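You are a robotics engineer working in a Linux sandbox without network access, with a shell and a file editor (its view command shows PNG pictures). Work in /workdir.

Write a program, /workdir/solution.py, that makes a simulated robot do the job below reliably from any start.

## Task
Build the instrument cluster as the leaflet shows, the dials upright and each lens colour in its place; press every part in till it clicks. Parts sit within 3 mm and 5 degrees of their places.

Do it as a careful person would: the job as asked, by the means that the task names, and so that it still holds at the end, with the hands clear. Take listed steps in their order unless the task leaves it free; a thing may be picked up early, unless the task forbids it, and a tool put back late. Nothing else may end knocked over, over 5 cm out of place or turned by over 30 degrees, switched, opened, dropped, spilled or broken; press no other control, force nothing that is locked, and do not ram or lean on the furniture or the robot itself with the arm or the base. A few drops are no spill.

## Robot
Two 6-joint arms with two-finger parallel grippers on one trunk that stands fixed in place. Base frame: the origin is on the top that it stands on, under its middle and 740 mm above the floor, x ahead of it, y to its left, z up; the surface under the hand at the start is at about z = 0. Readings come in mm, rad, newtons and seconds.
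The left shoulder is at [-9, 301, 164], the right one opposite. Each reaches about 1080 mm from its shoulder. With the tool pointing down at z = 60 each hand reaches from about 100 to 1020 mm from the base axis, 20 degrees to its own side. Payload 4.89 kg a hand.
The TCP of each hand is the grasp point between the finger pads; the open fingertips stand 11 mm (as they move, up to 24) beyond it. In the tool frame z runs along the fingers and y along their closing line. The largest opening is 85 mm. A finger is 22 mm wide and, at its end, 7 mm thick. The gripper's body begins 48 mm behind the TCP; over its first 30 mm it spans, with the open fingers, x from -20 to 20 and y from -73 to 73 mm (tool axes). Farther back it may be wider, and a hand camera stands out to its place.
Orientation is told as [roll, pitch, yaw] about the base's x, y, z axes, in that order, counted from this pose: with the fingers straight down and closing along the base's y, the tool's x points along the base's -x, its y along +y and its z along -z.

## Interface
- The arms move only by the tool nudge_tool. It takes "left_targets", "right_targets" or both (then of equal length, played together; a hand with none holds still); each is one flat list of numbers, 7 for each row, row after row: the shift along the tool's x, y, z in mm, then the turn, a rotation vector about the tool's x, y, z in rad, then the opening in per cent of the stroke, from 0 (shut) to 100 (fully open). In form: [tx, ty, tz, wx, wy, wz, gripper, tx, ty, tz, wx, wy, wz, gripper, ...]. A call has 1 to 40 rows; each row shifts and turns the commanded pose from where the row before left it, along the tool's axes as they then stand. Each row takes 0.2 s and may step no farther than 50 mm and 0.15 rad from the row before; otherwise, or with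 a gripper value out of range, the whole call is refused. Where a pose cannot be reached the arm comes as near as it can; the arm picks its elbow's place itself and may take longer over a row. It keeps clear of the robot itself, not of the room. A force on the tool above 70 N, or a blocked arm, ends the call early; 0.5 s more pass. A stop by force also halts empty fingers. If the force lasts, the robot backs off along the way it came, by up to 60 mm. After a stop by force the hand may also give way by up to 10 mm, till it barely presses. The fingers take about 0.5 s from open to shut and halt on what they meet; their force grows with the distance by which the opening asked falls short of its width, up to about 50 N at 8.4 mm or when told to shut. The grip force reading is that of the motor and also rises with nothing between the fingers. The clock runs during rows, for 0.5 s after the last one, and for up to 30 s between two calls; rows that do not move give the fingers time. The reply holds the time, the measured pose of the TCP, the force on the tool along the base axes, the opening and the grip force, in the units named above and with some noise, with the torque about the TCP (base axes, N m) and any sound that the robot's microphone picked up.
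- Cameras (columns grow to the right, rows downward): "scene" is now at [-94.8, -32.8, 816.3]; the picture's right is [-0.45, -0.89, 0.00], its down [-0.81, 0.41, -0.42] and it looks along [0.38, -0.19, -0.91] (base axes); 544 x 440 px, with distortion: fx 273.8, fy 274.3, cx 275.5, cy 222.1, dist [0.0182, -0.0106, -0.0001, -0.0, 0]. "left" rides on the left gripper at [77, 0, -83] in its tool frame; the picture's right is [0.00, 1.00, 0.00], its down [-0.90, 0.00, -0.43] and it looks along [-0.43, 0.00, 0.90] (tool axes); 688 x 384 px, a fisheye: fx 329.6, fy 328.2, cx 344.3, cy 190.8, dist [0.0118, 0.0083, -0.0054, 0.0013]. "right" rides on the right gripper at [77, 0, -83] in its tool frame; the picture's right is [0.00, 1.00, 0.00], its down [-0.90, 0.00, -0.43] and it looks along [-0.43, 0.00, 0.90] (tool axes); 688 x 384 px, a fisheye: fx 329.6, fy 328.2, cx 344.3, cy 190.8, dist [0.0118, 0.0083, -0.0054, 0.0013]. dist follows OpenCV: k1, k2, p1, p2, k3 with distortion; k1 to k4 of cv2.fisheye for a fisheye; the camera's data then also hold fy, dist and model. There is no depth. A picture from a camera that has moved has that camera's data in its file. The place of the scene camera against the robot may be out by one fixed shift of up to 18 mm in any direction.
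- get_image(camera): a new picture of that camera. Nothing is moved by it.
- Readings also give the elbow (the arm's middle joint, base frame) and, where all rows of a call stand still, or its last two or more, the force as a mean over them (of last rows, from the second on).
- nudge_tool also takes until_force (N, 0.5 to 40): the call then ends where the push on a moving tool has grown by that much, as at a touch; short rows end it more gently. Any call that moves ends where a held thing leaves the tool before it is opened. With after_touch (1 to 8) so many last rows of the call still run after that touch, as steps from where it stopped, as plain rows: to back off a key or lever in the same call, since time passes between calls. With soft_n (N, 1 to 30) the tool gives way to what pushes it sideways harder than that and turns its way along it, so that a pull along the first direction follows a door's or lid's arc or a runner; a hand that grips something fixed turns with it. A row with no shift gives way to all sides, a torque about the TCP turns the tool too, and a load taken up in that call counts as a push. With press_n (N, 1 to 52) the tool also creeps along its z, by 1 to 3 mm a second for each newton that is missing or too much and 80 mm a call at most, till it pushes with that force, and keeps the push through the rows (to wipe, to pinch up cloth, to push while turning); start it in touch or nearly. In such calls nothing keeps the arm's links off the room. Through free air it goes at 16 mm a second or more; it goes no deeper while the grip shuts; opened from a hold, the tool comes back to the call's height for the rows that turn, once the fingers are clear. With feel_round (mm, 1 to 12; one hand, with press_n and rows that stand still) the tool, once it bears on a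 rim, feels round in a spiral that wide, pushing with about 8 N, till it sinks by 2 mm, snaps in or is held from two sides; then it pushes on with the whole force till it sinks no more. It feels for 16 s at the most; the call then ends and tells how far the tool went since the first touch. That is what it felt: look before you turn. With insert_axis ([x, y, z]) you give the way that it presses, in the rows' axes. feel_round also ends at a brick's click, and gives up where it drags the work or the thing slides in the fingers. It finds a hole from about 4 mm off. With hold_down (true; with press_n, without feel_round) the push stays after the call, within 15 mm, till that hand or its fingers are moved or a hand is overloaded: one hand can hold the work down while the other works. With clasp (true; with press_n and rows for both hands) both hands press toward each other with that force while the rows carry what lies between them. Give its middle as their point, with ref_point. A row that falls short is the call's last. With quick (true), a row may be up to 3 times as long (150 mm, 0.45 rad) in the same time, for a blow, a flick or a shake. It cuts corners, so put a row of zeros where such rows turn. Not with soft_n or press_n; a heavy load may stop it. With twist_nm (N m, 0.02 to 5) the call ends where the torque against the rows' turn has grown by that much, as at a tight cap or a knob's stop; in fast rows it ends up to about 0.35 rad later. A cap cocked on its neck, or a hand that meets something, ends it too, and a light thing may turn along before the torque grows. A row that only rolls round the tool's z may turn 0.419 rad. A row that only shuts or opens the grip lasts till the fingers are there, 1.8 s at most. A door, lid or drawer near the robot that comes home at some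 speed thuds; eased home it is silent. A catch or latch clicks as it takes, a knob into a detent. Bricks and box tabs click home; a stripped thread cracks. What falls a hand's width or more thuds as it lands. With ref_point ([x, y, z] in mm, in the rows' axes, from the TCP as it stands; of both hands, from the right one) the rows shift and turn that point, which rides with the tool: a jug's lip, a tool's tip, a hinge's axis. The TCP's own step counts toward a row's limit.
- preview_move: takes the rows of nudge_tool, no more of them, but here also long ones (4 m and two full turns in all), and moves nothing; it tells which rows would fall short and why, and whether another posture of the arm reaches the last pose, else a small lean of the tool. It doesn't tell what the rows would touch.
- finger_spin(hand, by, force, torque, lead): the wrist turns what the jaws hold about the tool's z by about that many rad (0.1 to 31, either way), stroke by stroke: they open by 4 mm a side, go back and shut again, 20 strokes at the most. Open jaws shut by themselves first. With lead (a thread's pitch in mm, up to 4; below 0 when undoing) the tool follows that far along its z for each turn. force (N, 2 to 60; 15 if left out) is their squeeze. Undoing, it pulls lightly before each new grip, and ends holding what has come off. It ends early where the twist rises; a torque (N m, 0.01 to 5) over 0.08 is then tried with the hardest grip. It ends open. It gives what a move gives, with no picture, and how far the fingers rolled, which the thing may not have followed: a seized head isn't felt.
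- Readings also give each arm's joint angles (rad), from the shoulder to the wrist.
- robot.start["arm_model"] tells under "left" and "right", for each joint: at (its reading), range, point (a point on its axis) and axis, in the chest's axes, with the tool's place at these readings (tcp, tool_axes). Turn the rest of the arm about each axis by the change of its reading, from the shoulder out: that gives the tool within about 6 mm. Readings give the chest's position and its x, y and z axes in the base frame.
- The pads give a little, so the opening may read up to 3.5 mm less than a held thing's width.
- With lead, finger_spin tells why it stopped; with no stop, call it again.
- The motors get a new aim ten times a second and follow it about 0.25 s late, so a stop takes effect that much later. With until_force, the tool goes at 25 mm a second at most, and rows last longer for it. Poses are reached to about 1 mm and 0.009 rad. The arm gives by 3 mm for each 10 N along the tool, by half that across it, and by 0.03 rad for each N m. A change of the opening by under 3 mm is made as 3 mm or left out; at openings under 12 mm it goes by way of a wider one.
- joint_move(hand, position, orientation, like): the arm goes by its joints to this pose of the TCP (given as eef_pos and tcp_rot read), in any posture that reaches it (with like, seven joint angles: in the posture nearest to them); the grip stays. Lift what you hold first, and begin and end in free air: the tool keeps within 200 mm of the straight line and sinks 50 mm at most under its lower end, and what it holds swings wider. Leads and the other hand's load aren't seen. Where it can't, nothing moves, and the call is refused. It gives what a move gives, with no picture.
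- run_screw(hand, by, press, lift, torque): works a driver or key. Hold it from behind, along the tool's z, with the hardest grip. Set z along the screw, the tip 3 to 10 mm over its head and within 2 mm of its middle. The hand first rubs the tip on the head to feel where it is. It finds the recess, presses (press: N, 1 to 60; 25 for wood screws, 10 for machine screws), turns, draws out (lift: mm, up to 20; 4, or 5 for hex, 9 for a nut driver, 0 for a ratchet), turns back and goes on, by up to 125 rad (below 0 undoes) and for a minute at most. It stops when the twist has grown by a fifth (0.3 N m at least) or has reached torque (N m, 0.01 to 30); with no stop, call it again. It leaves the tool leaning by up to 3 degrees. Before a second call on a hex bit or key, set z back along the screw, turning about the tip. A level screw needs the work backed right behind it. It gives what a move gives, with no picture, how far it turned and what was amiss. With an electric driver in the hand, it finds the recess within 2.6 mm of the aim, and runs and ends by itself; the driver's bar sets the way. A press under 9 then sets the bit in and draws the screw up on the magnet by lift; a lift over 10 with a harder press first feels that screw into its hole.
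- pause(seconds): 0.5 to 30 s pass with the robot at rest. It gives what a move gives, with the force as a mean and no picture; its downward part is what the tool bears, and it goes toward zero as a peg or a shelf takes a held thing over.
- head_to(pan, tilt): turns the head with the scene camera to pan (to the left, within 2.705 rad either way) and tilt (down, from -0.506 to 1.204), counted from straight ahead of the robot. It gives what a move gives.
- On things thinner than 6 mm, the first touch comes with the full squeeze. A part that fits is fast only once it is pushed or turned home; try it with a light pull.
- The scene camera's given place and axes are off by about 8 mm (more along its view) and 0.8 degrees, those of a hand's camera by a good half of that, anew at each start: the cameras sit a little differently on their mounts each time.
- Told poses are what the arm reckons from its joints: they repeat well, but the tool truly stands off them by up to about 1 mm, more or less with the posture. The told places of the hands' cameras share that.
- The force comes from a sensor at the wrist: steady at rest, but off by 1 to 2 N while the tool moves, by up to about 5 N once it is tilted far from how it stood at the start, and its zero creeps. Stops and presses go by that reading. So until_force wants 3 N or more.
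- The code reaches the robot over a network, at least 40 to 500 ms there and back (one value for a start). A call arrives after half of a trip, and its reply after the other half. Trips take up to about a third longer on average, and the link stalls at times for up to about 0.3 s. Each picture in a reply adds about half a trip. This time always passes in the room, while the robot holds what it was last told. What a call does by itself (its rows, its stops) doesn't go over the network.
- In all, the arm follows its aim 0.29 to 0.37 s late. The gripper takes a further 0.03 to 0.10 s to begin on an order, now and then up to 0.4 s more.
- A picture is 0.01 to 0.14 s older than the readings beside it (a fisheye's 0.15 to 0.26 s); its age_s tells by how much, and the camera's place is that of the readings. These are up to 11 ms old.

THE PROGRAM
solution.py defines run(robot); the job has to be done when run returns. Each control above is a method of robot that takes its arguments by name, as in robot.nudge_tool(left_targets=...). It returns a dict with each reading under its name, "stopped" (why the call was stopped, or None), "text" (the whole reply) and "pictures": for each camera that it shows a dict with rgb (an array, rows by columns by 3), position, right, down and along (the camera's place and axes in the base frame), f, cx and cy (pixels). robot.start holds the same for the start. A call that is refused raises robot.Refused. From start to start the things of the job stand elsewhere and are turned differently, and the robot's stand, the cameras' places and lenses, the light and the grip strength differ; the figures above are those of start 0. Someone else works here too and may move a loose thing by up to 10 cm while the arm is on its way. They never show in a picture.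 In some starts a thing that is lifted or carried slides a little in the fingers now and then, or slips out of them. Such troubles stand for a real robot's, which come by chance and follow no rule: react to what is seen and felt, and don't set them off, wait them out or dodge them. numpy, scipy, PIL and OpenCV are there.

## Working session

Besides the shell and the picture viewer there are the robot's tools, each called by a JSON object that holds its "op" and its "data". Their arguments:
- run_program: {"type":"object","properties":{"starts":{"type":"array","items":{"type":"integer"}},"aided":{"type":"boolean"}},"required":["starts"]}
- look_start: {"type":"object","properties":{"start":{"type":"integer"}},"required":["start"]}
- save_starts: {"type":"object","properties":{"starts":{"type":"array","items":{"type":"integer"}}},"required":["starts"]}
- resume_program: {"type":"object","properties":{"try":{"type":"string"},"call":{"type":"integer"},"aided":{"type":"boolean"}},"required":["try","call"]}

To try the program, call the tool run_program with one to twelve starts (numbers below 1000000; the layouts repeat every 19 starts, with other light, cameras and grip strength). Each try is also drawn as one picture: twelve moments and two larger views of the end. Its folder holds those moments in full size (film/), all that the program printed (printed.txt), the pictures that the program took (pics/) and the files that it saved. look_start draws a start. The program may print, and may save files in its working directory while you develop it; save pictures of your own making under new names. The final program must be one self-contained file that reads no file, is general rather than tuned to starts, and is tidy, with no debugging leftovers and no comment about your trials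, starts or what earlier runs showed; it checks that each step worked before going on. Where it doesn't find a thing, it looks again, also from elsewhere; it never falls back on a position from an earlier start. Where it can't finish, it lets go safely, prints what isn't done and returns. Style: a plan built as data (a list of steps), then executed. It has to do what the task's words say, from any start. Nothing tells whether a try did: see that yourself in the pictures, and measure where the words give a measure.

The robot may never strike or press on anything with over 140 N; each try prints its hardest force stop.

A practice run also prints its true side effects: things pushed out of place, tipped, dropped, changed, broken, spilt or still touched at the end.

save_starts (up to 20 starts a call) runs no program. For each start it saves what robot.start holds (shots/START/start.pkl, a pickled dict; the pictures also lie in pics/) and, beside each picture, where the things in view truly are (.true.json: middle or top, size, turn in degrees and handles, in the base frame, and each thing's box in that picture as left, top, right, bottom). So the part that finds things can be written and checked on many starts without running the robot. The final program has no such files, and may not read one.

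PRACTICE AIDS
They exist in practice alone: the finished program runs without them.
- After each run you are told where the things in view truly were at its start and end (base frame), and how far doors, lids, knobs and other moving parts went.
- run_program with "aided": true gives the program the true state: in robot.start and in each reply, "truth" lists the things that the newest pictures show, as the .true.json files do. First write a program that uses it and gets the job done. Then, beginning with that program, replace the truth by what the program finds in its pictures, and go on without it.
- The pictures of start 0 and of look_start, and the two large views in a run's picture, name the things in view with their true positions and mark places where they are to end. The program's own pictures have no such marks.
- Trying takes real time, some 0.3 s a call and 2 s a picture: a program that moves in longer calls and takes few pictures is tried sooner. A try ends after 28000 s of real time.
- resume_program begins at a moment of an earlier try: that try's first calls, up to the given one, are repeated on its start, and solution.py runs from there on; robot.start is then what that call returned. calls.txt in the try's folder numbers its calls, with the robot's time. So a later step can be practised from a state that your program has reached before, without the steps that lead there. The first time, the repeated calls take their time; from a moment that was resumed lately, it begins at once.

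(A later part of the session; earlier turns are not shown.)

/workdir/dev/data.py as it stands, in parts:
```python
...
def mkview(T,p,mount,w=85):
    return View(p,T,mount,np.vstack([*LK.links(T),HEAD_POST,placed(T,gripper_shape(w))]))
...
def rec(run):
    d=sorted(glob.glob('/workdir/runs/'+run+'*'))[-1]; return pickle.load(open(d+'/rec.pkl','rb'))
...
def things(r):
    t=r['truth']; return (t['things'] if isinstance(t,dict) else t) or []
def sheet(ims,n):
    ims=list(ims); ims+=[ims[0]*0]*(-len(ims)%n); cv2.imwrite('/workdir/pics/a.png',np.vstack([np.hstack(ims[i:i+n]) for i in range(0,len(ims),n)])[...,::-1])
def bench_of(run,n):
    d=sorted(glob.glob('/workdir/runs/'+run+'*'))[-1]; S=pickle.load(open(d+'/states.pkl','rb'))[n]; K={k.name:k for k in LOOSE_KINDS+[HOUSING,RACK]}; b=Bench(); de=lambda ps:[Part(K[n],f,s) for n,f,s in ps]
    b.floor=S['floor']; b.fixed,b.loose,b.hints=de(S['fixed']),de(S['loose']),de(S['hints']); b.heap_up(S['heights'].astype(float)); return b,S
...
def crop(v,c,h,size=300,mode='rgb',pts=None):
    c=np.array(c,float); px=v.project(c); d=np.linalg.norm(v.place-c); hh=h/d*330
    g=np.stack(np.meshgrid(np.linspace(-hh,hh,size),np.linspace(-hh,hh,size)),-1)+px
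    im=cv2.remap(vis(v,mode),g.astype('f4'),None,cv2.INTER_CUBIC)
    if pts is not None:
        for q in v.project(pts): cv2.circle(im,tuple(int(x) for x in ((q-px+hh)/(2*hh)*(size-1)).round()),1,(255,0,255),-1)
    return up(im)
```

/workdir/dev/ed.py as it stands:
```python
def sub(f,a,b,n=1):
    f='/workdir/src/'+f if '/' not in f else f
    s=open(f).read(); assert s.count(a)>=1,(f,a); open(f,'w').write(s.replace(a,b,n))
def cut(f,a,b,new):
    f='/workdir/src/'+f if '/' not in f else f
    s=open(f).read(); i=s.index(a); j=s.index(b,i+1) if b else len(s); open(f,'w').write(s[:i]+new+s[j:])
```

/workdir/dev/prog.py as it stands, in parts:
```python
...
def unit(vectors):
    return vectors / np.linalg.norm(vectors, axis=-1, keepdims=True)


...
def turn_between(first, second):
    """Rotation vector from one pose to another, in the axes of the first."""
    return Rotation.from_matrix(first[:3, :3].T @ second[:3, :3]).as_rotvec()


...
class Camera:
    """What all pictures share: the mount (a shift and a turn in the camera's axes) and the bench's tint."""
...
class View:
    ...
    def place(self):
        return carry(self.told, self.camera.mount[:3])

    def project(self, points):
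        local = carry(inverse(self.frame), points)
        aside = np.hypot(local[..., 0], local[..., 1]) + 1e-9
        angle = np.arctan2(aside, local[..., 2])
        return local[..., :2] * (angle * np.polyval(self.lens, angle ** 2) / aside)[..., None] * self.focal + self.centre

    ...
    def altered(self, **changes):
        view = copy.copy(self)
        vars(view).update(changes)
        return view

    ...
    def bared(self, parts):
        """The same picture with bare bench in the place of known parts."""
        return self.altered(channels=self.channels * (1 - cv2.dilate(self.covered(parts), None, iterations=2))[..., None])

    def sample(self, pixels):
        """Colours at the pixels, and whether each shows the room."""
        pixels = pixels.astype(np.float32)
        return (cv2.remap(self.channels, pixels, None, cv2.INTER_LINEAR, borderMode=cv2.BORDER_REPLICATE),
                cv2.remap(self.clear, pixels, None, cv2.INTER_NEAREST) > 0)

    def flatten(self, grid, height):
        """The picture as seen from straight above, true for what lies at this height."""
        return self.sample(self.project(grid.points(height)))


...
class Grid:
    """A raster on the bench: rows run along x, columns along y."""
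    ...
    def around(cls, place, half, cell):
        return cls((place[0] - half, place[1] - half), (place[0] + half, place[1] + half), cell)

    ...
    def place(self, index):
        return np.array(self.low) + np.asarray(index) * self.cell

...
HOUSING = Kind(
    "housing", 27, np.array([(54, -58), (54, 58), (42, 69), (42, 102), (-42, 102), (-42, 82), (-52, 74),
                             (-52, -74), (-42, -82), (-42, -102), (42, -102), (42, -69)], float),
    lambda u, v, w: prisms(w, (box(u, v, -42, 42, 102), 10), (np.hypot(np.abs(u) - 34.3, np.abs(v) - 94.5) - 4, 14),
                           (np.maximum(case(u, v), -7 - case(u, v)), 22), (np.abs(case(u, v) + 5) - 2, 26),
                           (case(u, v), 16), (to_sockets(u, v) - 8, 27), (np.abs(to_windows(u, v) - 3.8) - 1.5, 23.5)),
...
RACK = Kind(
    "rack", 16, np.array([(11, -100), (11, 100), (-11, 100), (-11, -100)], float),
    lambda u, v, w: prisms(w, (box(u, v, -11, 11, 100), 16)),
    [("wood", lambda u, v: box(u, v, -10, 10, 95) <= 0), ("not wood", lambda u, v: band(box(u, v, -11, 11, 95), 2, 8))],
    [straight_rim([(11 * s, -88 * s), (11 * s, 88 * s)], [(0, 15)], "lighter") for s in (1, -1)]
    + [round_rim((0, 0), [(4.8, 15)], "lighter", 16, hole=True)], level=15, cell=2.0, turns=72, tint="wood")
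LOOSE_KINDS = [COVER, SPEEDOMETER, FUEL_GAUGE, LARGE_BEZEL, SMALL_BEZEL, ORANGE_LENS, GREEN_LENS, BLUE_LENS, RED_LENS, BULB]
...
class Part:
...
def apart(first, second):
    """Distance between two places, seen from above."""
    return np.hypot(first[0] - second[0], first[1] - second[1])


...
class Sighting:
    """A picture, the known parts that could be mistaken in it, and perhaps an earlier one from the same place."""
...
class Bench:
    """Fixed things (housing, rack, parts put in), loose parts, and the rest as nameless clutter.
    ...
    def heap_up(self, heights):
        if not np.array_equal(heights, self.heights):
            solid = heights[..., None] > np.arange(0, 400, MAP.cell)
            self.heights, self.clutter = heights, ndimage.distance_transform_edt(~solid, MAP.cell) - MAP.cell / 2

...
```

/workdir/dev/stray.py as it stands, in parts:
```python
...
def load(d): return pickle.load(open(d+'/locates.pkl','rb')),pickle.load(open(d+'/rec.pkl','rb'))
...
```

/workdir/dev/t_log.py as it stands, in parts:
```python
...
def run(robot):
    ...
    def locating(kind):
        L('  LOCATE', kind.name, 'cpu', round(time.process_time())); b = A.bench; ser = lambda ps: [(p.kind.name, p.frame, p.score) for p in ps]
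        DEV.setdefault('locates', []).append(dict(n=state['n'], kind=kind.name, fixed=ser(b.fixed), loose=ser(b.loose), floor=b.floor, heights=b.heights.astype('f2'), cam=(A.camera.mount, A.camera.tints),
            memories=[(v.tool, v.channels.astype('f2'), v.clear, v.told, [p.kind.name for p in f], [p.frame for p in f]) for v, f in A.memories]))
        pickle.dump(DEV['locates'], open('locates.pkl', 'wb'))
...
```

```bash
cd /workdir; cat > dev/ls.sh <<'E'
#!/bin/bash
# ls.sh RUN : only the troubles
for d in /workdir/runs/$1*; do echo "== $d"; grep -E "DROP|LOCATED|SAY|GAVE|RETRIEVED.*False|limit|PRESS_HOME" $d/log.txt | sed -e "s/'foot_top_z'/z/; s/'centre'://; s/'//g; s/\.0\([],]\)/\1/g; s/   */ /g; s/; the commanded.*//; s/SAY The [a-z ]* for [a-z0-9 ]*:/ /; s/ cpu [0-9]*$//" | cut -c1-190; done
E
chmod +x dev/ls.sh; dev/ls.sh 037
```

```text
== /workdir/runs/037_start20
 266 507 DROP speedometer from [ 234. -177. 20.]
 269 511   the held thing left the tool.
 363 654 LOCATED speedometer [ 238.4 -184.5 14.2] yaw 210 tilt 0 misfit 0.11 TRUE { [241, -185, 13], yaw: -109, tilt: 0, z: [0, 26]}
 363 654 RETRIEVED speedometer False
 395 720 PRESS_HOME speedometer True
 405 740 DROP fuel gauge from [ 304. -446. 32.]
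 408 744   the held thing left the tool.
 498 884   stopped in row 26 (right hand): the arm was blocked (hand on something outside)
 571 994 LOCATED fuel gauge [ 519.4 -480. 30.4] yaw 343 tilt 40 misfit 0.50 TRUE { [306, -447, 31], yaw: -88, tilt: 0, z: [18, 44]}
 571 994   the hand cannot get at it.
 644 1104 LOCATED fuel gauge [ 502.9 -470.3 48.6] yaw 79 tilt 79 misfit 0.51 TRUE { [306, -447, 31], yaw: -88, tilt: 0, z: [18, 44]}
 644 1104   the hand cannot get at it.
 717 1213 LOCATED fuel gauge [ 503. -470.3 48.3] yaw 78 tilt 79 misfit 0.51 TRUE { [306, -447, 31], yaw: -88, tilt: 0, z: [18, 44]}
 717 1213   the hand cannot get at it.
 790 1325 LOCATED fuel gauge [ 520.3 -479.8 29.1] yaw 344 tilt 41 misfit 0.50 TRUE { [306, -447, 31], yaw: -88, tilt: 0, z: [18, 44]}
 790 1325   the hand cannot get at it.
 863 1436 LOCATED fuel gauge [ 516.6 -472.8 36.7] yaw 335 tilt 41 misfit 0.51 TRUE { [306, -447, 31], yaw: -88, tilt: 0, z: [18, 44]}
 863 1436   the hand cannot get at it.
 864 1440 GAVE UP the fuel gauge would not go into the right well
 898 1519 DROP cover from [ 288. -400. 76.]
 901 1523   the held thing left the tool.
 993 1662 LOCATED cover [ 287. -417.6 33.4] yaw -1 tilt 0 misfit 0.92 TRUE { [293, -414, 45], yaw: -94, tilt: 3, z: [21, 70]}
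 999 1676   the fingers came down on something.
1089 1811 LOCATED cover [ 287.5 -412.6 35.7] yaw -1 tilt 0 misfit 0.79 TRUE { [293, -414, 45], yaw: -94, tilt: 3, z: [21, 70]}
1095 1832   the fingers came down on something.
1189 1973 LOCATED cover [ 287.6 -417. 34.4] yaw -1 tilt 0 misfit 0.93 TRUE { [293, -414, 45], yaw: -94, tilt: 3, z: [21, 70]}
1194 1986   the fingers came down on something.
1286 2123 LOCATED cover [ 286.9 -416.9 32.9] yaw -1 tilt 0 misfit 0.94 TRUE { [294, -414, 45], yaw: -94, tilt: 3, z: [21, 70]}
1291 2139   the fingers came down on something.
1385 2261 LOCATED cover [ 289. -412.6 38.8] yaw -2 tilt 0 misfit 0.80 TRUE { [293, -415, 45], yaw: -95, tilt: 3, z: [21, 69]}
1390 2278   the fingers came down on something.
1391 2280 GAVE UP the cover would not go into the housing
1421 2354 {press_n: 52} [ 305.4 -369.8 82.1] F [-1. 1. 5.] w 43.7 [] stopped in row 5 (right hand): the force on the tool passed its limit at 70 N (the readings are from after the stop)
1425 2360 PRESS_HOME large bezel False
1425 2360   it did not click.
1513 2512 LOCATED large bezel [ 289.6 -436.1 54.7] yaw 96 tilt 133 misfit 0.52 TRUE { [297, -359, 57], yaw: 132, tilt: 3, z: [47, 66]}
1520 2540 {} [ 287. -417.3 71.1] F [2. 0. 2.] w 0.0 [] stopped in row 1 (right hand): the force on the tool passed its limit at 70 N (the readings are from after the stop)
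1520 2540   stopped in row 1 (right hand): the force on the tool passed its limit at 70 N (the readings are from after the stop)
1610 2682 LOCATED large bezel [ 293.8 -446. 46.8] yaw 102 tilt 133 misfit 0.52 TRUE { [313, -368, 54], yaw: 138, tilt: 12, z: [41, 68]}
1618 2707   the fingers came down on something.
1708 2852 LOCATED large bezel [ 292. -442.3 46.6] yaw 101 tilt 134 misfit 0.56 TRUE { [313, -368, 54], yaw: 138, tilt: 12, z: [41, 68]}
1714 2876   the fingers came down on something.
1804 3032 LOCATED large bezel [ 291.1 -442.3 49.4] yaw 93 tilt 133 misfit 0.51 TRUE { [313, -368, 54], yaw: 135, tilt: 12, z: [41, 68]}
1815 3065   the fingers came down on something.
1905 3210 LOCATED large bezel [ 293.2 -444.1 46.6] yaw 100 tilt 134 misfit 0.54 TRUE { [313, -368, 54], yaw: 134, tilt: 12, z: [41, 67]}
1911 3232   the fingers came down on something.
2001 3376 LOCATED large bezel [ 293.8 -454. 41.9] yaw 61 tilt 64 misfit 0.47 TRUE { [313, -368, 54], yaw: 133, tilt: 12, z: [41, 67]}
2007 3398   the fingers came down on something.
2008 3400 GAVE UP the large bezel would not go into the left window
2025 3427 {} [ 367.8 -426.2 72.5] F [-1. 1. -0.] w 47.6 [] stopped in row 9 (right hand): the force on the tool passed its limit at 90 N (the readings are from after the stop)
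2025 3427   stopped in row 9 (right hand): the force on the tool passed its limit at 90 N (the readings are from after the stop)
2128 3592 LOCATED small bezel [ 334.8 -433.5 46.7] yaw 173 tilt 119 misfit 0.34 TRUE { [387, -409, 7], yaw: -114, tilt: 0, z: [0, 14]}
2133 3610   the fingers came down on something.
2225 3759 LOCATED small bezel [ 333.7 -434.5 48.9] yaw 173 tilt 119 misfit 0.32 TRUE { [401, -301, 7], yaw: -114, tilt: 0, z: [0, 14]}
2231 3782   the fingers came down on something.
2323 3936 LOCATED small bezel [ 335.4 -434.6 44.2] yaw 172 tilt 119 misfit 0.35 TRUE { [401, -301, 7], yaw: -114, tilt: 0, z: [0, 14]}
2328 3956   the fingers came down on something.
2420 4110 LOCATED small bezel [ 334.5 -435.8 47.2] yaw 171 tilt 119 misfit 0.32 TRUE { [401, -301, 7], yaw: -114, tilt: 0, z: [0, 14]}
2425 4128   the fingers came down on something.
2517 4280 LOCATED small bezel [ 335.1 -431. 45.7] yaw 173 tilt 118 misfit 0.35 TRUE { [401, -301, 7], yaw: -114, tilt: 0, z: [0, 14]}
2522 4299   the fingers came down on something.
2523 4300 GAVE UP the small bezel would not go into the right window
2602 4473   it does not enter.
2614 4493 GAVE UP the green lens would not go into hole 2
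2625 4514 {} [ 318.4 -494.2 71.1] F [-1. 2. -1.] w 21.6 [] stopped in row 19 (right hand): the force on the tool passed its limit at 70 N (the readings are from after the stop)
2625 4514   stopped in row 19 (right hand): the force on the tool passed its limit at 70 N (the readings are from after the stop)
2723 4675 LOCATED red lens [ 401.2 -480.1 9. ] yaw 48 tilt 0 misfit 0.33 TRUE { [401, -481, 8], yaw: 40, tilt: 0, z: [0, 16]}
2723 4675 RETRIEVED red lens False
2739 4729   it does not enter.
2742 4733   stopped in row 7 (right hand): the arm was blocked (upper arm on something outside)
2745 4736   stopped in row 5 (right hand): the arm was blocked
2748 4740   stopped in row 7 (right hand): the arm was blocked (upper arm on something outside)
2749 4741 GAVE UP the red lens would not go into hole 4
2762 4776   the fingers closed to 0 mm instead of 22.
2821 4890 PRESS_HOME orange lens False
2821 4890   it did not click.
2912 5039 LOCATED orange lens [ 256.2 -339.5 49.3] yaw -85 tilt 134 misfit 0.68 TRUE { [257, -341, 47], yaw: 13, tilt: 0, z: [39, 56]}
3026 5245 LOCATED orange lens [ 335.1 -215.9 13.5] yaw 47 tilt 52 misfit 0.90 TRUE { [336, -217, 11], yaw: -56, tilt: 62, z: [-5, 27]}
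3134 5443   it is not to be found.
3167 5515 PRESS_HOME orange lens False
3167 5515   it did not click.
3168 5516 GAVE UP the orange lens would not go into hole 1
3178 5538 {} [ 302. -518.5 83.8] F [ 0. -4. -1.] w 21.6 [] stopped in row 16 (right hand): the force on the tool passed its limit at 94 N (the readings are from after the stop)
3178 5538   stopped in row 16 (right hand): the force on the tool passed its limit at 94 N (the readings are from after the stop)
3273 5699 LOCATED blue lens [ 380.6 -540.5 8.8] yaw -133 tilt 0 misfit 0.71 TRUE { [380, -541, 8], yaw: 47, tilt: 0, z: [0, 16]}
3273 5699 RETRIEVED blue lens False
3284 5728 {} [ 276.3 -408.4 110.6] F [4. 1. 3.] w 21.6 [] stopped in row 2 (right hand): the force on the tool passed its limit at 103 N (the readings are from after the stop)
3286 5731 {} [ 275.7 -408.1 111.3] F [3. 3. 2.] w 21.6 [] stopped in row 2 (right hand): the force on the tool passed its limit at 89 N (the readings are from after the stop)
3288 5733 {} [ 275. -407.2 111.7] F [4. 2. 3.] w 21.6 [] stopped in row 2 (right hand): the force on the tool passed its limit at 90 N (the readings are from after the stop)
3293 5745   it does not enter.
3388 5908 LOCATED blue lens [ 392.1 -460.3 8.9] yaw -179 tilt 0 misfit 0.67 TRUE { [392, -461, 8], yaw: 85, tilt: 0, z: [0, 16]}
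3388 5908 RETRIEVED blue lens False
3400 5941 {} [ 259.6 -401.2 94.6] F [-0. 3. 1.] w 21.6 [] stopped in row 2 (right hand): the force on the tool passed its limit at 70 N (the readings are from after the stop)
3408 5970   it does not enter.
3409 5972 GAVE UP the blue lens would not go into hole 3
3442 6041 PRESS_HOME orange lens False
3442 6041   it did not click.
3532 6183 LOCATED orange lens [ 258.3 -469.1 50.3] yaw 125 tilt 139 misfit 0.79 TRUE { [258, -469, 47], yaw: 65, tilt: 0, z: [39, 56]}
3637 6379   it is not to be found.
3690 6487   it does not enter.
3790 6665   it is not to be found.
3856 6796 PRESS_HOME orange lens False
3856 6796   it did not click.
3857 6797 GAVE UP the orange lens would not go into hole 5
3858 6799 SAY calls 3858 clock 6799.4
== /workdir/runs/037_start21
 155 301   the fingers closed to 0 mm instead of 24.
 183 350 DROP bulb from [ 400. -198. 46.]
 186 354   the held thing left the tool.
 279 502 LOCATED bulb [425.2 -80.5 7.3] yaw -149 tilt 0 misfit 0.29 TRUE { [425, -81, 6], yaw: -58, tilt: 90, z: [-2, 15]}
 279 502 RETRIEVED bulb False
 367 682 DROP speedometer from [ 354. -220. 32.]
 370 686   the held thing left the tool.
 472 852 LOCATED speedometer [ 357.1 -212.4 30.9] yaw 72 tilt 65 misfit 0.90 TRUE { [356, -220, 31], yaw: -88, tilt: 0, z: [18, 44]}
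 581 1044 LOCATED speedometer [ 434.9 -100.2 14. ] yaw -70 tilt 0 misfit 0.11 TRUE { [436, -102, 13], yaw: -127, tilt: 0, z: [0, 26]}
 581 1044 RETRIEVED speedometer False
 608 1106   stopped in row 15 (right hand): the held thing left the tool
 701 1256 LOCATED fuel gauge [ 453.8 -118. 14. ] yaw -43 tilt 0 misfit 0.22 TRUE { [455, -119, 13], yaw: -132, tilt: 0, z: [0, 26]}
 701 1256 RETRIEVED fuel gauge False
 785 1414 DROP large bezel from [ 354. -220. 60.]
 788 1419   the held thing left the tool.
 845 1513 LOCATED large bezel [ 529.8 -199.6 56.9] yaw 7 tilt 103 misfit 0.44 TRUE { [354, -220, 51], yaw: -69, tilt: 0, z: [44, 58]}
 853 1531   the fingers closed to 0 mm instead of 58.
 910 1625 LOCATED large bezel [ 530.6 -199.3 57.9] yaw 6 tilt 101 misfit 0.43 TRUE { [354, -220, 51], yaw: -69, tilt: 0, z: [44, 58]}
 918 1644   the fingers closed to 0 mm instead of 58.
 975 1738 LOCATED large bezel [ 527.9 -197.9 53. ] yaw -14 tilt 113 misfit 0.34 TRUE { [354, -220, 51], yaw: -69, tilt: 0, z: [44, 58]}
 984 1763   the fingers closed to 0 mm instead of 58.
1042 1862 LOCATED large bezel [ 549.5 -206.4 47.8] yaw 22 tilt 46 misfit 0.51 TRUE { [354, -220, 51], yaw: -69, tilt: 0, z: [44, 58]}
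1042 1862   the hand cannot get at it.
1099 1966 LOCATED large bezel [ 563.1 -283.6 49.1] yaw 174 tilt 132 misfit 0.50 TRUE { [354, -220, 51], yaw: -69, tilt: 0, z: [44, 58]}
1099 1966   the hand cannot get at it.
1156 2062 LOCATED large bezel [ 527.6 -197.3 53.4] yaw -14 tilt 112 misfit 0.32 TRUE { [354, -220, 51], yaw: -69, tilt: 0, z: [44, 58]}
1165 2082   the fingers closed to 0 mm instead of 58.
1166 2084 GAVE UP the large bezel would not go into the left window
1252 2235 DROP blue lens from [ 307. -253. 95.]
1255 2239   the held thing left the tool.
1337 2372 LOCATED blue lens [ 306. -257.2 55.2] yaw -113 tilt 136 misfit 0.41 TRUE { [306, -257, 55], yaw: -39, tilt: 143, z: [41, 70]}
1434 2564   it is not to be found.
1570 2805   it is not to be seen.
1651 2957   it is not to be found.
1652 2963 GAVE UP the blue lens would not go into hole 3
1670 3001 SAY calls 1670 clock 3000.6
== /workdir/runs/037_start23
 115 247 DROP bulb from [ 301. -283. 57.]
 118 252   the held thing left the tool.
 220 457 LOCATED bulb [ 301.8 -278. 21.1] yaw -105 tilt 87 misfit 0.97 TRUE { [312, -269, 22], yaw: 116, tilt: 90, z: [14, 30]}
 220 457   the hand cannot get at it.
 322 674 LOCATED bulb [ 301.7 -277.4 20.3] yaw -102 tilt -87 misfit 0.97 TRUE { [312, -269, 22], yaw: 116, tilt: 90, z: [14, 30]}
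 328 699   the fingers came down on something.
 430 906 LOCATED bulb [ 301. -277.8 19.4] yaw -97 tilt 68 misfit 0.98 TRUE { [312, -269, 22], yaw: 116, tilt: 90, z: [14, 30]}
 430 906   the hand cannot get at it.
 532 1123 LOCATED bulb [ 300.1 -277.9 18.9] yaw -98 tilt 80 misfit 0.97 TRUE { [312, -269, 22], yaw: 116, tilt: 90, z: [14, 30]}
 532 1123   the hand cannot get at it.
 634 1336 LOCATED bulb [ 300. -279.7 20.3] yaw -116 tilt 46 misfit 0.99 TRUE { [312, -269, 22], yaw: 116, tilt: 90, z: [14, 30]}
 634 1336   the hand cannot get at it.
 635 1345 GAVE UP the bulb would not go into socket 4
 667 1414 DROP bulb from [ 302. -260. 88.]
 670 1420   the held thing left the tool.
 801 1695 LOCATED bulb [ 301. -278. 19.8] yaw 93 tilt -79 misfit 0.96 TRUE { [312, -269, 22], yaw: 116, tilt: 90, z: [14, 30]}
 807 1720   the fingers came down on something.
 884 1875 LOCATED bulb [ 534.1 -219. 36.9] yaw -94 tilt 0 misfit 0.51 TRUE { [340, -215, 22], yaw: -84, tilt: 90, z: [15, 30]}
 884 1875   the hand cannot get at it.
 961 2032 LOCATED bulb [ 534.4 -219.9 36.4] yaw -93 tilt 0 misfit 0.51 TRUE { [340, -215, 22], yaw: -84, tilt: 90, z: [15, 30]}
 961 2032   the hand cannot get at it.
== /workdir/runs/037_start25
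 188 339 DROP bulb from [ 303. -324. 82.]
 191 343   the held thing left the tool.
 296 502 LOCATED bulb [ 513.1 -716.1 45.6] yaw 117 tilt -57 misfit 0.60 TRUE { [307, -419, 32], yaw: 58, tilt: 0, z: [20, 44]}
 296 502   the hand cannot get at it.
 442 738 LOCATED bulb [ 234.8 -635.7 18.4] yaw 68 tilt -82 misfit 0.98 TRUE { [307, -419, 32], yaw: 58, tilt: 0, z: [20, 44]}
 442 738   the hand cannot get at it.
 592 986 LOCATED bulb [ 235.1 -635.8 18.5] yaw 65 tilt -84 misfit 0.99 TRUE { [307, -419, 32], yaw: 58, tilt: 0, z: [20, 44]}
 592 986   the hand cannot get at it.
 713 1172   it is not to be found.
 791 1320   it is never where it was seen.
 870 1451   it is never where it was seen.
 950 1589   it is never where it was seen.
1031 1706   it is never where it was seen.
1049 1745   the hand cannot get at it.
1058 1770   the hand cannot get at it.
1076 1805   the hand cannot get at it.
1077 1810 GAVE UP the bulb would not go into socket 1
1088 1843 DROP speedometer from [ 275. -194. 28.]
1091 1847   the held thing left the tool.
1189 1990 LOCATED speedometer [ 274.3 -200.7 30.3] yaw 248 tilt 75 misfit 0.46 TRUE { [276, -193, 27], yaw: -5, tilt: 0, z: [14, 40]}
1304 2170 LOCATED speedometer [ 331. -155.7 14.1] yaw 114 tilt 0 misfit 0.10 TRUE { [332, -154, 13], yaw: -5, tilt: 0, z: [0, 26]}
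1304 2170 RETRIEVED speedometer False
1329 2223 DROP fuel gauge from [ 386. -373. 38.]
1332 2227   the held thing left the tool.
1429 2379 LOCATED fuel gauge [ 414.3 -352.5 22.4] yaw 0 tilt 29 misfit 0.92 TRUE { [414, -354, 22], yaw: -129, tilt: 36, z: [-8, 52]}
1437 2404   stopped in row 5 (right hand): the held thing left the tool
1534 2569 LOCATED fuel gauge [ 422.3 -343.5 14. ] yaw -168 tilt 0 misfit 0.28 TRUE { [425, -345, 13], yaw: -120, tilt: 0, z: [0, 26]}
1534 2569 RETRIEVED fuel gauge False
1605 2743 PRESS_HOME cover True
1717 2962 DROP orange lens from [ 314. -281. 103.]
1720 2967   the held thing left the tool.
1796 3100   it is not to be found.
1888 3287   it does not enter.
1969 3420 LOCATED orange lens [ 397.3 -518.5 10.8] yaw 51 tilt 139 misfit 0.76 TRUE { [399, -520, 8], yaw: -87, tilt: 180, z: [0, 16]}
1977 3437   stopped in row 3 (right hand): the held thing left the tool
2050 3559   it is not to be found.
2102 3655   it does not enter.
2182 3787   it is not to be found.
2183 3793 GAVE UP the orange lens would not go into hole 5
2184 3796 SAY calls 2184 clock 3795.9
== /workdir/runs/037_start26
 85 139 DROP bulb from [ 382. -466. 34.]
 88 143   the held thing left the tool.
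 181 297 LOCATED bulb [ 389.3 -511.3 7.4] yaw -80 tilt 0 misfit 0.86 TRUE { [390, -512, 6], yaw: 10, tilt: 90, z: [0, 13]}
 181 297 RETRIEVED bulb False
 306 538   it is never where it was seen.
 381 656 DROP bulb from [ 180. -122. 36.]
 384 660   the held thing left the tool.
 482 823   it is not to be found.
 568 976   it is never where it was seen.
 687 1181   it is never where it was seen.
 765 1319   it is never where it was seen.
 794 1374   the hand cannot get at it.
 795 1379 GAVE UP the bulb would not go into socket 1
 806 1406 DROP speedometer from [ 354. -220. 39.]
 809 1410   the held thing left the tool.
 911 1581 LOCATED speedometer [ 353.5 -221.9 36.6] yaw 1 tilt 65 misfit 0.86 TRUE { [355, -221, 33], yaw: -84, tilt: 8, z: [14, 51]}
1001 1743 LOCATED speedometer [ 552.8 -265.6 56.4] yaw 129 tilt 16 misfit 0.53 TRUE { [355, -221, 33], yaw: -84, tilt: 8, z: [14, 51]}
1001 1743   the hand cannot get at it.
1078 1877 LOCATED speedometer [ 559.3 -259. 40. ] yaw 360 tilt 36 misfit 0.55 TRUE { [365, -59, 30], yaw: -89, tilt: 90, z: [-1, 61]}
1078 1877   the hand cannot get at it.
1155 2005 LOCATED speedometer [ 566.9 -251.1 51.3] yaw 177 tilt 54 misfit 0.52 TRUE { [365, -59, 30], yaw: -89, tilt: 90, z: [-1, 61]}
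1155 2005   the hand cannot get at it.
1232 2134 LOCATED speedometer [ 560.6 -256.1 44.5] yaw 178 tilt 60 misfit 0.55 TRUE { [365, -59, 30], yaw: -89, tilt: 90, z: [-1, 61]}
1232 2134   the hand cannot get at it.
1309 2256 LOCATED speedometer [ 560.8 -256.1 44.5] yaw 178 tilt 61 misfit 0.55 TRUE { [365, -59, 30], yaw: -89, tilt: 90, z: [-1, 61]}
1309 2256   the hand cannot get at it.
1310 2260 GAVE UP the speedometer would not go into the left well
1544 2730 SAY calls 1544 clock 2730.4
== /workdir/runs/037_start28
 254 508 DROP fuel gauge from [ 363. -305. 54.]
 257 512   the held thing left the tool.
 357 679   stopped in row 29 (right hand): the arm was blocked
 463 862 LOCATED fuel gauge [ 576.6 -312. 56.5] yaw 181 tilt 56 misfit 0.56 TRUE { [358, -294, 34], yaw: -108, tilt: 13, z: [15, 52]}
 463 862   the hand cannot get at it.
 540 990 LOCATED fuel gauge [ 561.1 -240.5 28.8] yaw 74 tilt 62 misfit 0.51 TRUE { [358, -294, 34], yaw: -108, tilt: 13, z: [15, 52]}
 540 990   the hand cannot get at it.
 617 1114 LOCATED fuel gauge [ 560.2 -241.7 29.9] yaw 73 tilt 61 misfit 0.51 TRUE { [358, -294, 34], yaw: -108, tilt: 13, z: [15, 52]}
 617 1114   the hand cannot get at it.
 694 1236 LOCATED fuel gauge [ 561.4 -240.4 28.5] yaw 73 tilt 62 misfit 0.51 TRUE { [358, -294, 34], yaw: -108, tilt: 13, z: [15, 52]}
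 694 1236   the hand cannot get at it.
 771 1360 LOCATED fuel gauge [ 564. -228. 24.5] yaw 258 tilt 79 misfit 0.50 TRUE { [358, -294, 34], yaw: -108, tilt: 13, z: [15, 52]}
 771 1360   the hand cannot get at it.
 772 1365 GAVE UP the fuel gauge would not go into the right well
 806 1425 {press_n: 48, feel_round: 4} [ 354.8 -261.1 72. ] F [-2. 0. 2.] w 35.3 [] stopped in row 9 (right hand): the force on the tool passed its limit at 70 N (the readings are from after
 808 1430   it does not enter.
 942 1653   it is not to be found.
 998 1765 {press_n: 48, feel_round: 4} [ 358.6 -262.2 72.7] F [-1. 1. -0.] w 35.3 [] stopped in row 10 (right hand): the force on the tool passed its limit at 70 N (the readings are from aft
1000 1770   it does not enter.
1133 2000   it is not to be found.
1134 2005 GAVE UP the cover would not go into the housing
1145 2023 DROP large bezel from [ 383. -205. 59.]
1148 2028   the held thing left the tool.
1225 2151 LOCATED large bezel [ 567.7 -232.3 24.7] yaw 175 tilt 126 misfit 0.50 TRUE { [481, -186, 7], yaw: 51, tilt: 180, z: [0, 14]}
1225 2151   the hand cannot get at it.
1302 2272 LOCATED large bezel [ 568. -236.7 24.8] yaw 175 tilt 129 misfit 0.50 TRUE { [481, -186, 7], yaw: 51, tilt: 180, z: [0, 14]}
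1302 2272   the hand cannot get at it.
```

```bash
cd /workdir
tail -3 runs/037_start23/printed.txt | cut -c1-200; ls -la runs/037_start23 runs/037_start28 | grep -v "^total"; free -g; nproc; df -h /workdir | tail -1; du -sh runs
```

```text
The bulb for socket 3: the fingers came down on something.
The bulb for socket 3: the hand cannot get at it.
The bulb for socket 3: the hand cannot get at it.
runs/037_start23:
drwxr-xr-x   4 agent agent      4096 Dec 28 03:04 .
drwxr-xr-x 109 agent agent      4096 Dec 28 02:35 ..
-rw-r--r--   1 agent agent     22669 Jan  1  1970 calls.txt
drwxr-xr-x   2 agent agent      4096 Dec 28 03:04 film
-rw-r--r--   1 agent agent   1442254 Jan  1  1970 film.png
-rw-r--r--   1 agent agent 217878687 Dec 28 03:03 locates.pkl
-rw-r--r--   1 agent agent      5165 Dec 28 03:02 log.txt
drwxr-xr-x   2 agent agent     20480 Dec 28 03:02 pics
-rw-r--r--   1 agent agent       524 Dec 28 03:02 printed.txt
-rw-r--r--   1 agent agent      1306 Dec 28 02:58 settle.pkl
-rw-r--r--   1 agent agent     93515 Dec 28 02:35 solution.py

runs/037_start28:
drwxr-xr-x   4 agent agent      4096 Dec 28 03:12 .
drwxr-xr-x 109 agent agent      4096 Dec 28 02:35 ..
-rw-r--r--   1 agent agent     31145 Jan  1  1970 calls.txt
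drwxr-xr-x   2 agent agent      4096 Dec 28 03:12 film
-rw-r--r--   1 agent agent   1356669 Jan  1  1970 film.png
-rw-r--r--   1 agent agent 290965890 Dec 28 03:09 locates.pkl
-rw-r--r--   1 agent agent     13290 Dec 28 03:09 log.txt
drwxr-xr-x   2 agent agent     20480 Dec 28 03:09 pics
-rw-r--r--   1 agent agent       894 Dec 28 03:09 printed.txt
-rw-r--r--   1 agent agent      4107 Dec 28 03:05 settle.pkl
-rw-r--r--   1 agent agent     93515 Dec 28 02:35 solution.py
               total        used        free      shared  buff/cache   available
Mem:               3           0           3           0           0           3
Swap:              0           0           0
2
/dev/vda        252G  9.4G   72G  12% /
7.9G	runs
```

```bash
cd /workdir/dev; python3 - <<'P'
import pickle,glob,os
for f in sorted(glob.glob('/workdir/runs/03[567]*/locates.pkl')):
    if not os.path.exists(f.replace('locates','rec')) or os.path.getsize(f)>1.5e9: print('skip',f,os.path.getsize(f)); continue
    try: L=pickle.load(open(f,'rb'))
    except Exception as e: print(f,e); continue
    for S in L: S['memories']=[(m[0],m[-2],m[-1]) for m in S['memories']]
    pickle.dump(L,open(f.replace('locates','loc'),'wb')); os.remove(f); print(f,len(L))
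P
rm -f ../runs/03*/locates.pkl; ls -la ../runs/037*/rec.pkl ../runs/037*/loc.pkl
python3 - <<'P'
import sys; sys.path.insert(0,'/workdir/dev')
from ed import *
f='/workdir/dev/t_log.py'
sub(f,"(v.tool, v.channels.astype('f2'), v.clear, v.told, [p.kind","(v.tool, [p.kind")
sub(f,"locates.pkl","loc.pkl",9)
P
```

```text
/workdir/runs/035_start85/locates.pkl 6
/workdir/runs/036_start85/locates.pkl 11
/workdir/runs/037_start20/locates.pkl 32
/workdir/runs/037_start21/locates.pkl 13
skip /workdir/runs/037_start23/locates.pkl 217878687
/workdir/runs/037_start25/locates.pkl 12
/workdir/runs/037_start26/locates.pkl 8
skip /workdir/runs/037_start28/locates.pkl 290965890
-rw-r--r-- 1 agent agent   2757276 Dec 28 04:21 ../runs/037_start20/loc.pkl
-rw-r--r-- 1 agent agent 597457032 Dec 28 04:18 ../runs/037_start20/rec.pkl
-rw-r--r-- 1 agent agent   1126236 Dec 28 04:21 ../runs/037_start21/loc.pkl
-rw-r--r-- 1 agent agent 252984476 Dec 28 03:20 ../runs/037_start21/rec.pkl
-rw-r--r-- 1 agent agent   1040993 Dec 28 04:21 ../runs/037_start25/loc.pkl
-rw-r--r-- 1 agent agent 346859781 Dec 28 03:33 ../runs/037_start25/rec.pkl
-rw-r--r-- 1 agent agent    698454 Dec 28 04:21 ../runs/037_start26/loc.pkl
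-rw-r--r-- 1 agent agent 235482588 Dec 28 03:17 ../runs/037_start26/rec.pkl
```

```bash
cd /workdir/dev; cat > mkcases.py <<'P'
"""cut single search situations out of runs: python3 mkcases.py RUN"""
from data import *
os.makedirs('/workdir/cases',exist_ok=True)
for d in sorted(glob.glob('/workdir/runs/'+sys.argv[1]+'*')):
    if not os.path.exists(d+'/loc.pkl') or not os.path.exists(d+'/rec.pkl'): continue
    Ls,R=pickle.load(open(d+'/loc.pkl','rb')),pickle.load(open(d+'/rec.pkl','rb')); ST=pickle.load(open(d+'/states.pkl','rb')); seen=[]
    same=lambda a,b: np.linalg.norm(a[:3,3]-b[:3,3])<5 and np.linalg.norm(turn_between(a,b))<.05
    for i,S in enumerate(Ls):
        end=S.get('end',min([x['n'] for x in Ls[i+1:i+2]]+[S['n']+105])); now=[r for r in R if S['n']<r['n']<=end]; t={}
        for r in now:
            for x in things(r):
                if S['kind'] in x['name']: t[tuple(np.round(np.array(x['centre'])/6))]=x
        old=[f[:3,3] for n,f,_ in S['fixed']+S['loose'] if n==S['kind']]
        truth=max(t.values(),key=lambda x:min([apart(x['centre'],p) for p in old]+[999]),default=None)
        if truth is None or any(k==S['kind'] and np.linalg.norm(np.subtract(c,truth['centre']))<6 for k,c in seen): continue
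        seen.append((S['kind'],truth['centre'])); pairs=[]; k=0
        for tool,names,frames in S['memories']:
            o=[r for r in R if np.allclose(r['tool'],tool)]
            if o and k<len(now) and same(now[k]['tool'],tool):
                n0=min(n for n in ST if n>=o[0]['n']); pairs.append(dict(now=now[k],before=o[0],fixed=frames,loose=ST[n0]['loose'])); k+=1
        S.update(pairs=pairs,close=[r for r in now[k:] if r['width']>80],truth=truth); name='%s_%s_%02d'%(d.split('/')[-1][:3],d.split('start')[1],i)
        pickle.dump(S,open('/workdir/cases/'+name+'.pkl','wb')); print(name,S['kind'],len(pairs),len(S['close']),truth['centre'],truth['yaw'],truth.get('tilt'),truth['foot_top_z'],'housing',S['fixed'][0][1][:2,3].round())
P
cat > stray.py <<'P'
"""offline replay of search situations"""
from data import *
import time
K={k.name:k for k in LOOSE_KINDS+[HOUSING,RACK]}
def cases(pat=''): return [f.split('/')[-1][:-4] for f in sorted(glob.glob('/workdir/cases/*'+pat+'*.pkl'))]
class Case:
    def __init__(s,name):
        S=pickle.load(open('/workdir/cases/'+name+'.pkl','rb')); s.name=name; s.kind=K[S['kind']]; cam=Camera(); cam.mount,cam.tints=S['cam']
        b=s.bench=Bench(); de=lambda ps:[Part(K[n],f,sc) for n,f,sc in ps]; b.floor=S['floor']; b.fixed,b.loose=de(S['fixed']),de(S['loose']); b.heap_up(S['heights'].astype(float))
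        mk=lambda r: mkview(r['tool'],r['pic'],cam,85)
        s.again=[(mk(p['now']),mk(p['before']).bared(de(p['loose'])),[q for q in b.fixed if any(np.allclose(q.frame,f) for f in p['fixed'])]) for p in S['pairs']]
        s.truth=S['truth']; s.at=np.array(s.truth['centre'],float); s.known=b.fixed+b.loose
        s.close=[v for v in map(mk,S['close']) if np.linalg.norm(v.project(s.at)-[344,191])<90]
        s.sightings=[Sighting(v,[p for p in s.known if p not in f],o) for v,o,f in s.again]
def brief(t): return t and '%s yaw %d tilt %s'%(np.int32(t['centre']),t['yaw'],t.get('tilt',0))
P
python3 mkcases.py 037
```

```text
037_20_00 speedometer 17 6 [241.0, -185.0, 13.0] -109.0 0 [0.0, 26.0] housing [ 288. -404.]
037_20_01 fuel gauge 17 4 [306.0, -447.0, 31.0] -88.0 0 [18.0, 44.0] housing [ 288. -404.]
037_20_07 cover 17 4 [293.0, -414.0, 45.0] -94.0 3 [21.0, 70.0] housing [ 288. -404.]
037_20_12 large bezel 17 4 [297.0, -359.0, 57.0] 132.0 3 [47.0, 66.0] housing [ 288. -404.]
037_20_13 large bezel 17 4 [313.0, -368.0, 54.0] 138.0 12 [41.0, 68.0] housing [ 288. -404.]
037_20_18 small bezel 17 5 [401.0, -301.0, 7.0] -114.0 0 [0.0, 14.0] housing [ 288. -404.]
037_20_23 red lens 17 5 [401.0, -481.0, 8.0] 40.0 0 [0.0, 16.0] housing [ 288. -404.]
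037_20_24 orange lens 17 4 [257.0, -341.0, 47.0] 13.0 0 [39.0, 56.0] housing [ 288. -404.]
037_20_25 orange lens 17 7 [336.0, -217.0, 11.0] -56.0 62 [-5.0, 27.0] housing [ 288. -404.]
037_20_26 orange lens 17 7 [302.0, -160.0, 8.0] 95.0 0 [0.0, 16.0] housing [ 288. -404.]
037_20_27 blue lens 17 5 [380.0, -541.0, 8.0] 47.0 0 [0.0, 16.0] housing [ 288. -404.]
037_20_28 blue lens 17 5 [392.0, -461.0, 8.0] 85.0 0 [0.0, 16.0] housing [ 288. -404.]
037_20_29 orange lens 17 3 [258.0, -469.0, 47.0] 65.0 0 [39.0, 56.0] housing [ 288. -404.]
037_20_30 orange lens 17 8 [377.0, -569.0, 8.0] -37.0 180 [0.0, 16.0] housing [ 288. -404.]
037_20_31 orange lens 17 8 [399.0, -460.0, 8.0] -9.0 180 [0.0, 16.0] housing [ 288. -404.]
037_21_00 bulb 18 5 [425.0, -81.0, 6.0] -58.0 90 [-2.0, 15.0] housing [ 338. -255.]
037_21_01 speedometer 18 7 [356.0, -220.0, 31.0] -88.0 0 [18.0, 44.0] housing [ 338. -255.]
037_21_02 speedometer 18 5 [436.0, -102.0, 13.0] -127.0 0 [0.0, 26.0] housing [ 338. -255.]
037_21_03 fuel gauge 18 5 [455.0, -119.0, 13.0] -132.0 0 [0.0, 26.0] housing [ 338. -255.]
037_21_04 large bezel 13 1 [354.0, -220.0, 51.0] -69.0 0 [44.0, 58.0] housing [ 338. -255.]
037_21_10 blue lens 13 7 [306.0, -257.0, 55.0] -39.0 143 [41.0, 70.0] housing [ 338. -255.]
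037_21_11 blue lens 13 12 [462.0, -261.0, 11.0] -7.0 90 [-1.0, 23.0] housing [ 338. -255.]
037_25_00 bulb 18 7 [315.0, -341.0, 22.0] 75.0 90 [14.0, 30.0] housing [ 337. -354.]
037_25_04 speedometer 18 6 [276.0, -193.0, 27.0] -5.0 0 [14.0, 40.0] housing [ 337. -354.]
037_25_05 speedometer 18 6 [332.0, -154.0, 13.0] -5.0 0 [0.0, 26.0] housing [ 337. -354.]
037_25_06 fuel gauge 18 6 [414.0, -354.0, 22.0] -129.0 36 [-8.0, 52.0] housing [ 337. -354.]
037_25_07 fuel gauge 18 6 [425.0, -345.0, 13.0] -120.0 0 [0.0, 26.0] housing [ 337. -354.]
037_25_08 orange lens 13 4 [252.0, -273.0, 8.0] -56.0 180 [0.0, 16.0] housing [ 337. -354.]
037_25_09 orange lens 13 5 [399.0, -520.0, 8.0] -87.0 180 [0.0, 16.0] housing [ 337. -354.]
037_25_10 orange lens 13 12 [383.0, -525.0, 8.0] 162.0 180 [0.0, 16.0] housing [ 337. -354.]
037_25_11 orange lens 13 5 [441.0, -461.0, 8.0] -170.0 180 [0.0, 16.0] housing [ 337. -354.]
037_26_00 bulb 18 5 [390.0, -512.0, 6.0] 10.0 90 [0.0, 13.0] housing [ 338. -255.]
037_26_01 bulb 18 6 [184.0, -127.0, 12.0] -33.0 180 [0.0, 24.0] housing [ 338. -255.]
037_26_02 speedometer 18 7 [355.0, -221.0, 33.0] -84.0 8 [14.0, 51.0] housing [ 338. -255.]
037_26_03 speedometer 18 1 [365.0, -59.0, 30.0] -89.0 90 [-1.0, 61.0] housing [ 338. -255.]
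```

```bash
cd /workdir/dev; cat > v.py <<'P'
from stray import *
ims=[]
def change(v,o):
    g=Grid.around(c.at,c.kind.radius+20,(c.kind.radius+20)/90); z=c.at[2]
    col,cl=v.flatten(g,z); (low,seen),(high,_)=(o.altered(channels=sp(o.channels,None)).flatten(g,z) for sp in (cv2.erode,cv2.dilate))
    ch=np.linalg.norm((col-np.clip(col,low,high))*[.5,1,1],axis=-1); old=o.flatten(g,z)[0]
    f=lambda a:up(u8(vis(v.altered(channels=a),'rgb')))[:180,:180]
    return [f(old),f(col),up(u8(np.dstack([ch*1700*cl*seen]*3)))[:180,:180]]
for n in ['25_00','20_01','26_02','21_04','20_13','26_01']:
    c=Case('037_'+n)
    A=sorted([a for a in c.again if a[0].sample(a[0].project(c.at)[None,None])[1].all()],key=lambda a:np.linalg.norm(a[0].place-c.at))
    for v,o,_ in [A[0],A[2]]: ims+=change(v,o)
sheet(ims,6)
P
python3 v.py
```

```text
(no output)
```

View /workdir/pics/a.png

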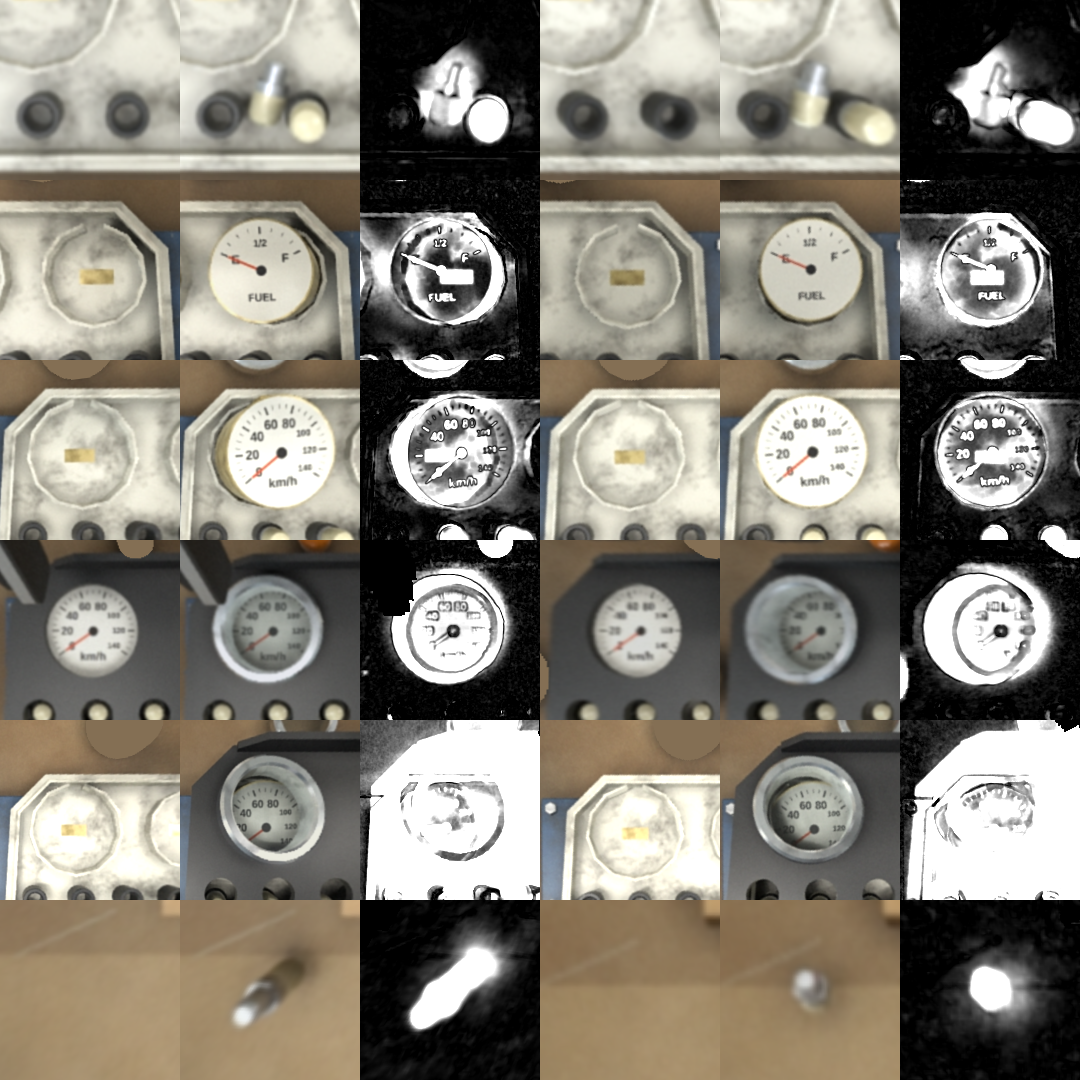

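```bash
cd /workdir/dev; cat > v.py <<'P'
from stray import *
ims=[]
for n in ['20_23','20_26','25_09','20_30','21_11','21_10']:
    c=Case('037_'+n); V=(c.close+[None]*6)[:6]
    for v in V: ims.append(crop(v,c.at,19,170) if v else ims[0]*0)
    print(n,[int(np.degrees(np.arccos(unit(v.place-c.at)[2]))) for v in V if v])
sheet(ims,6)
P
python3 v.py
```

```text
20_23 [9, 43, 44, 43, 44]
20_26 [10, 43, 43, 43, 44, 24]
25_09 [10, 44, 43, 43, 42]
20_30 [9, 43, 43, 43, 44]
21_11 [9, 43, 43, 43, 43, 43]
21_10 [9, 43, 43, 43, 42, 42]
```

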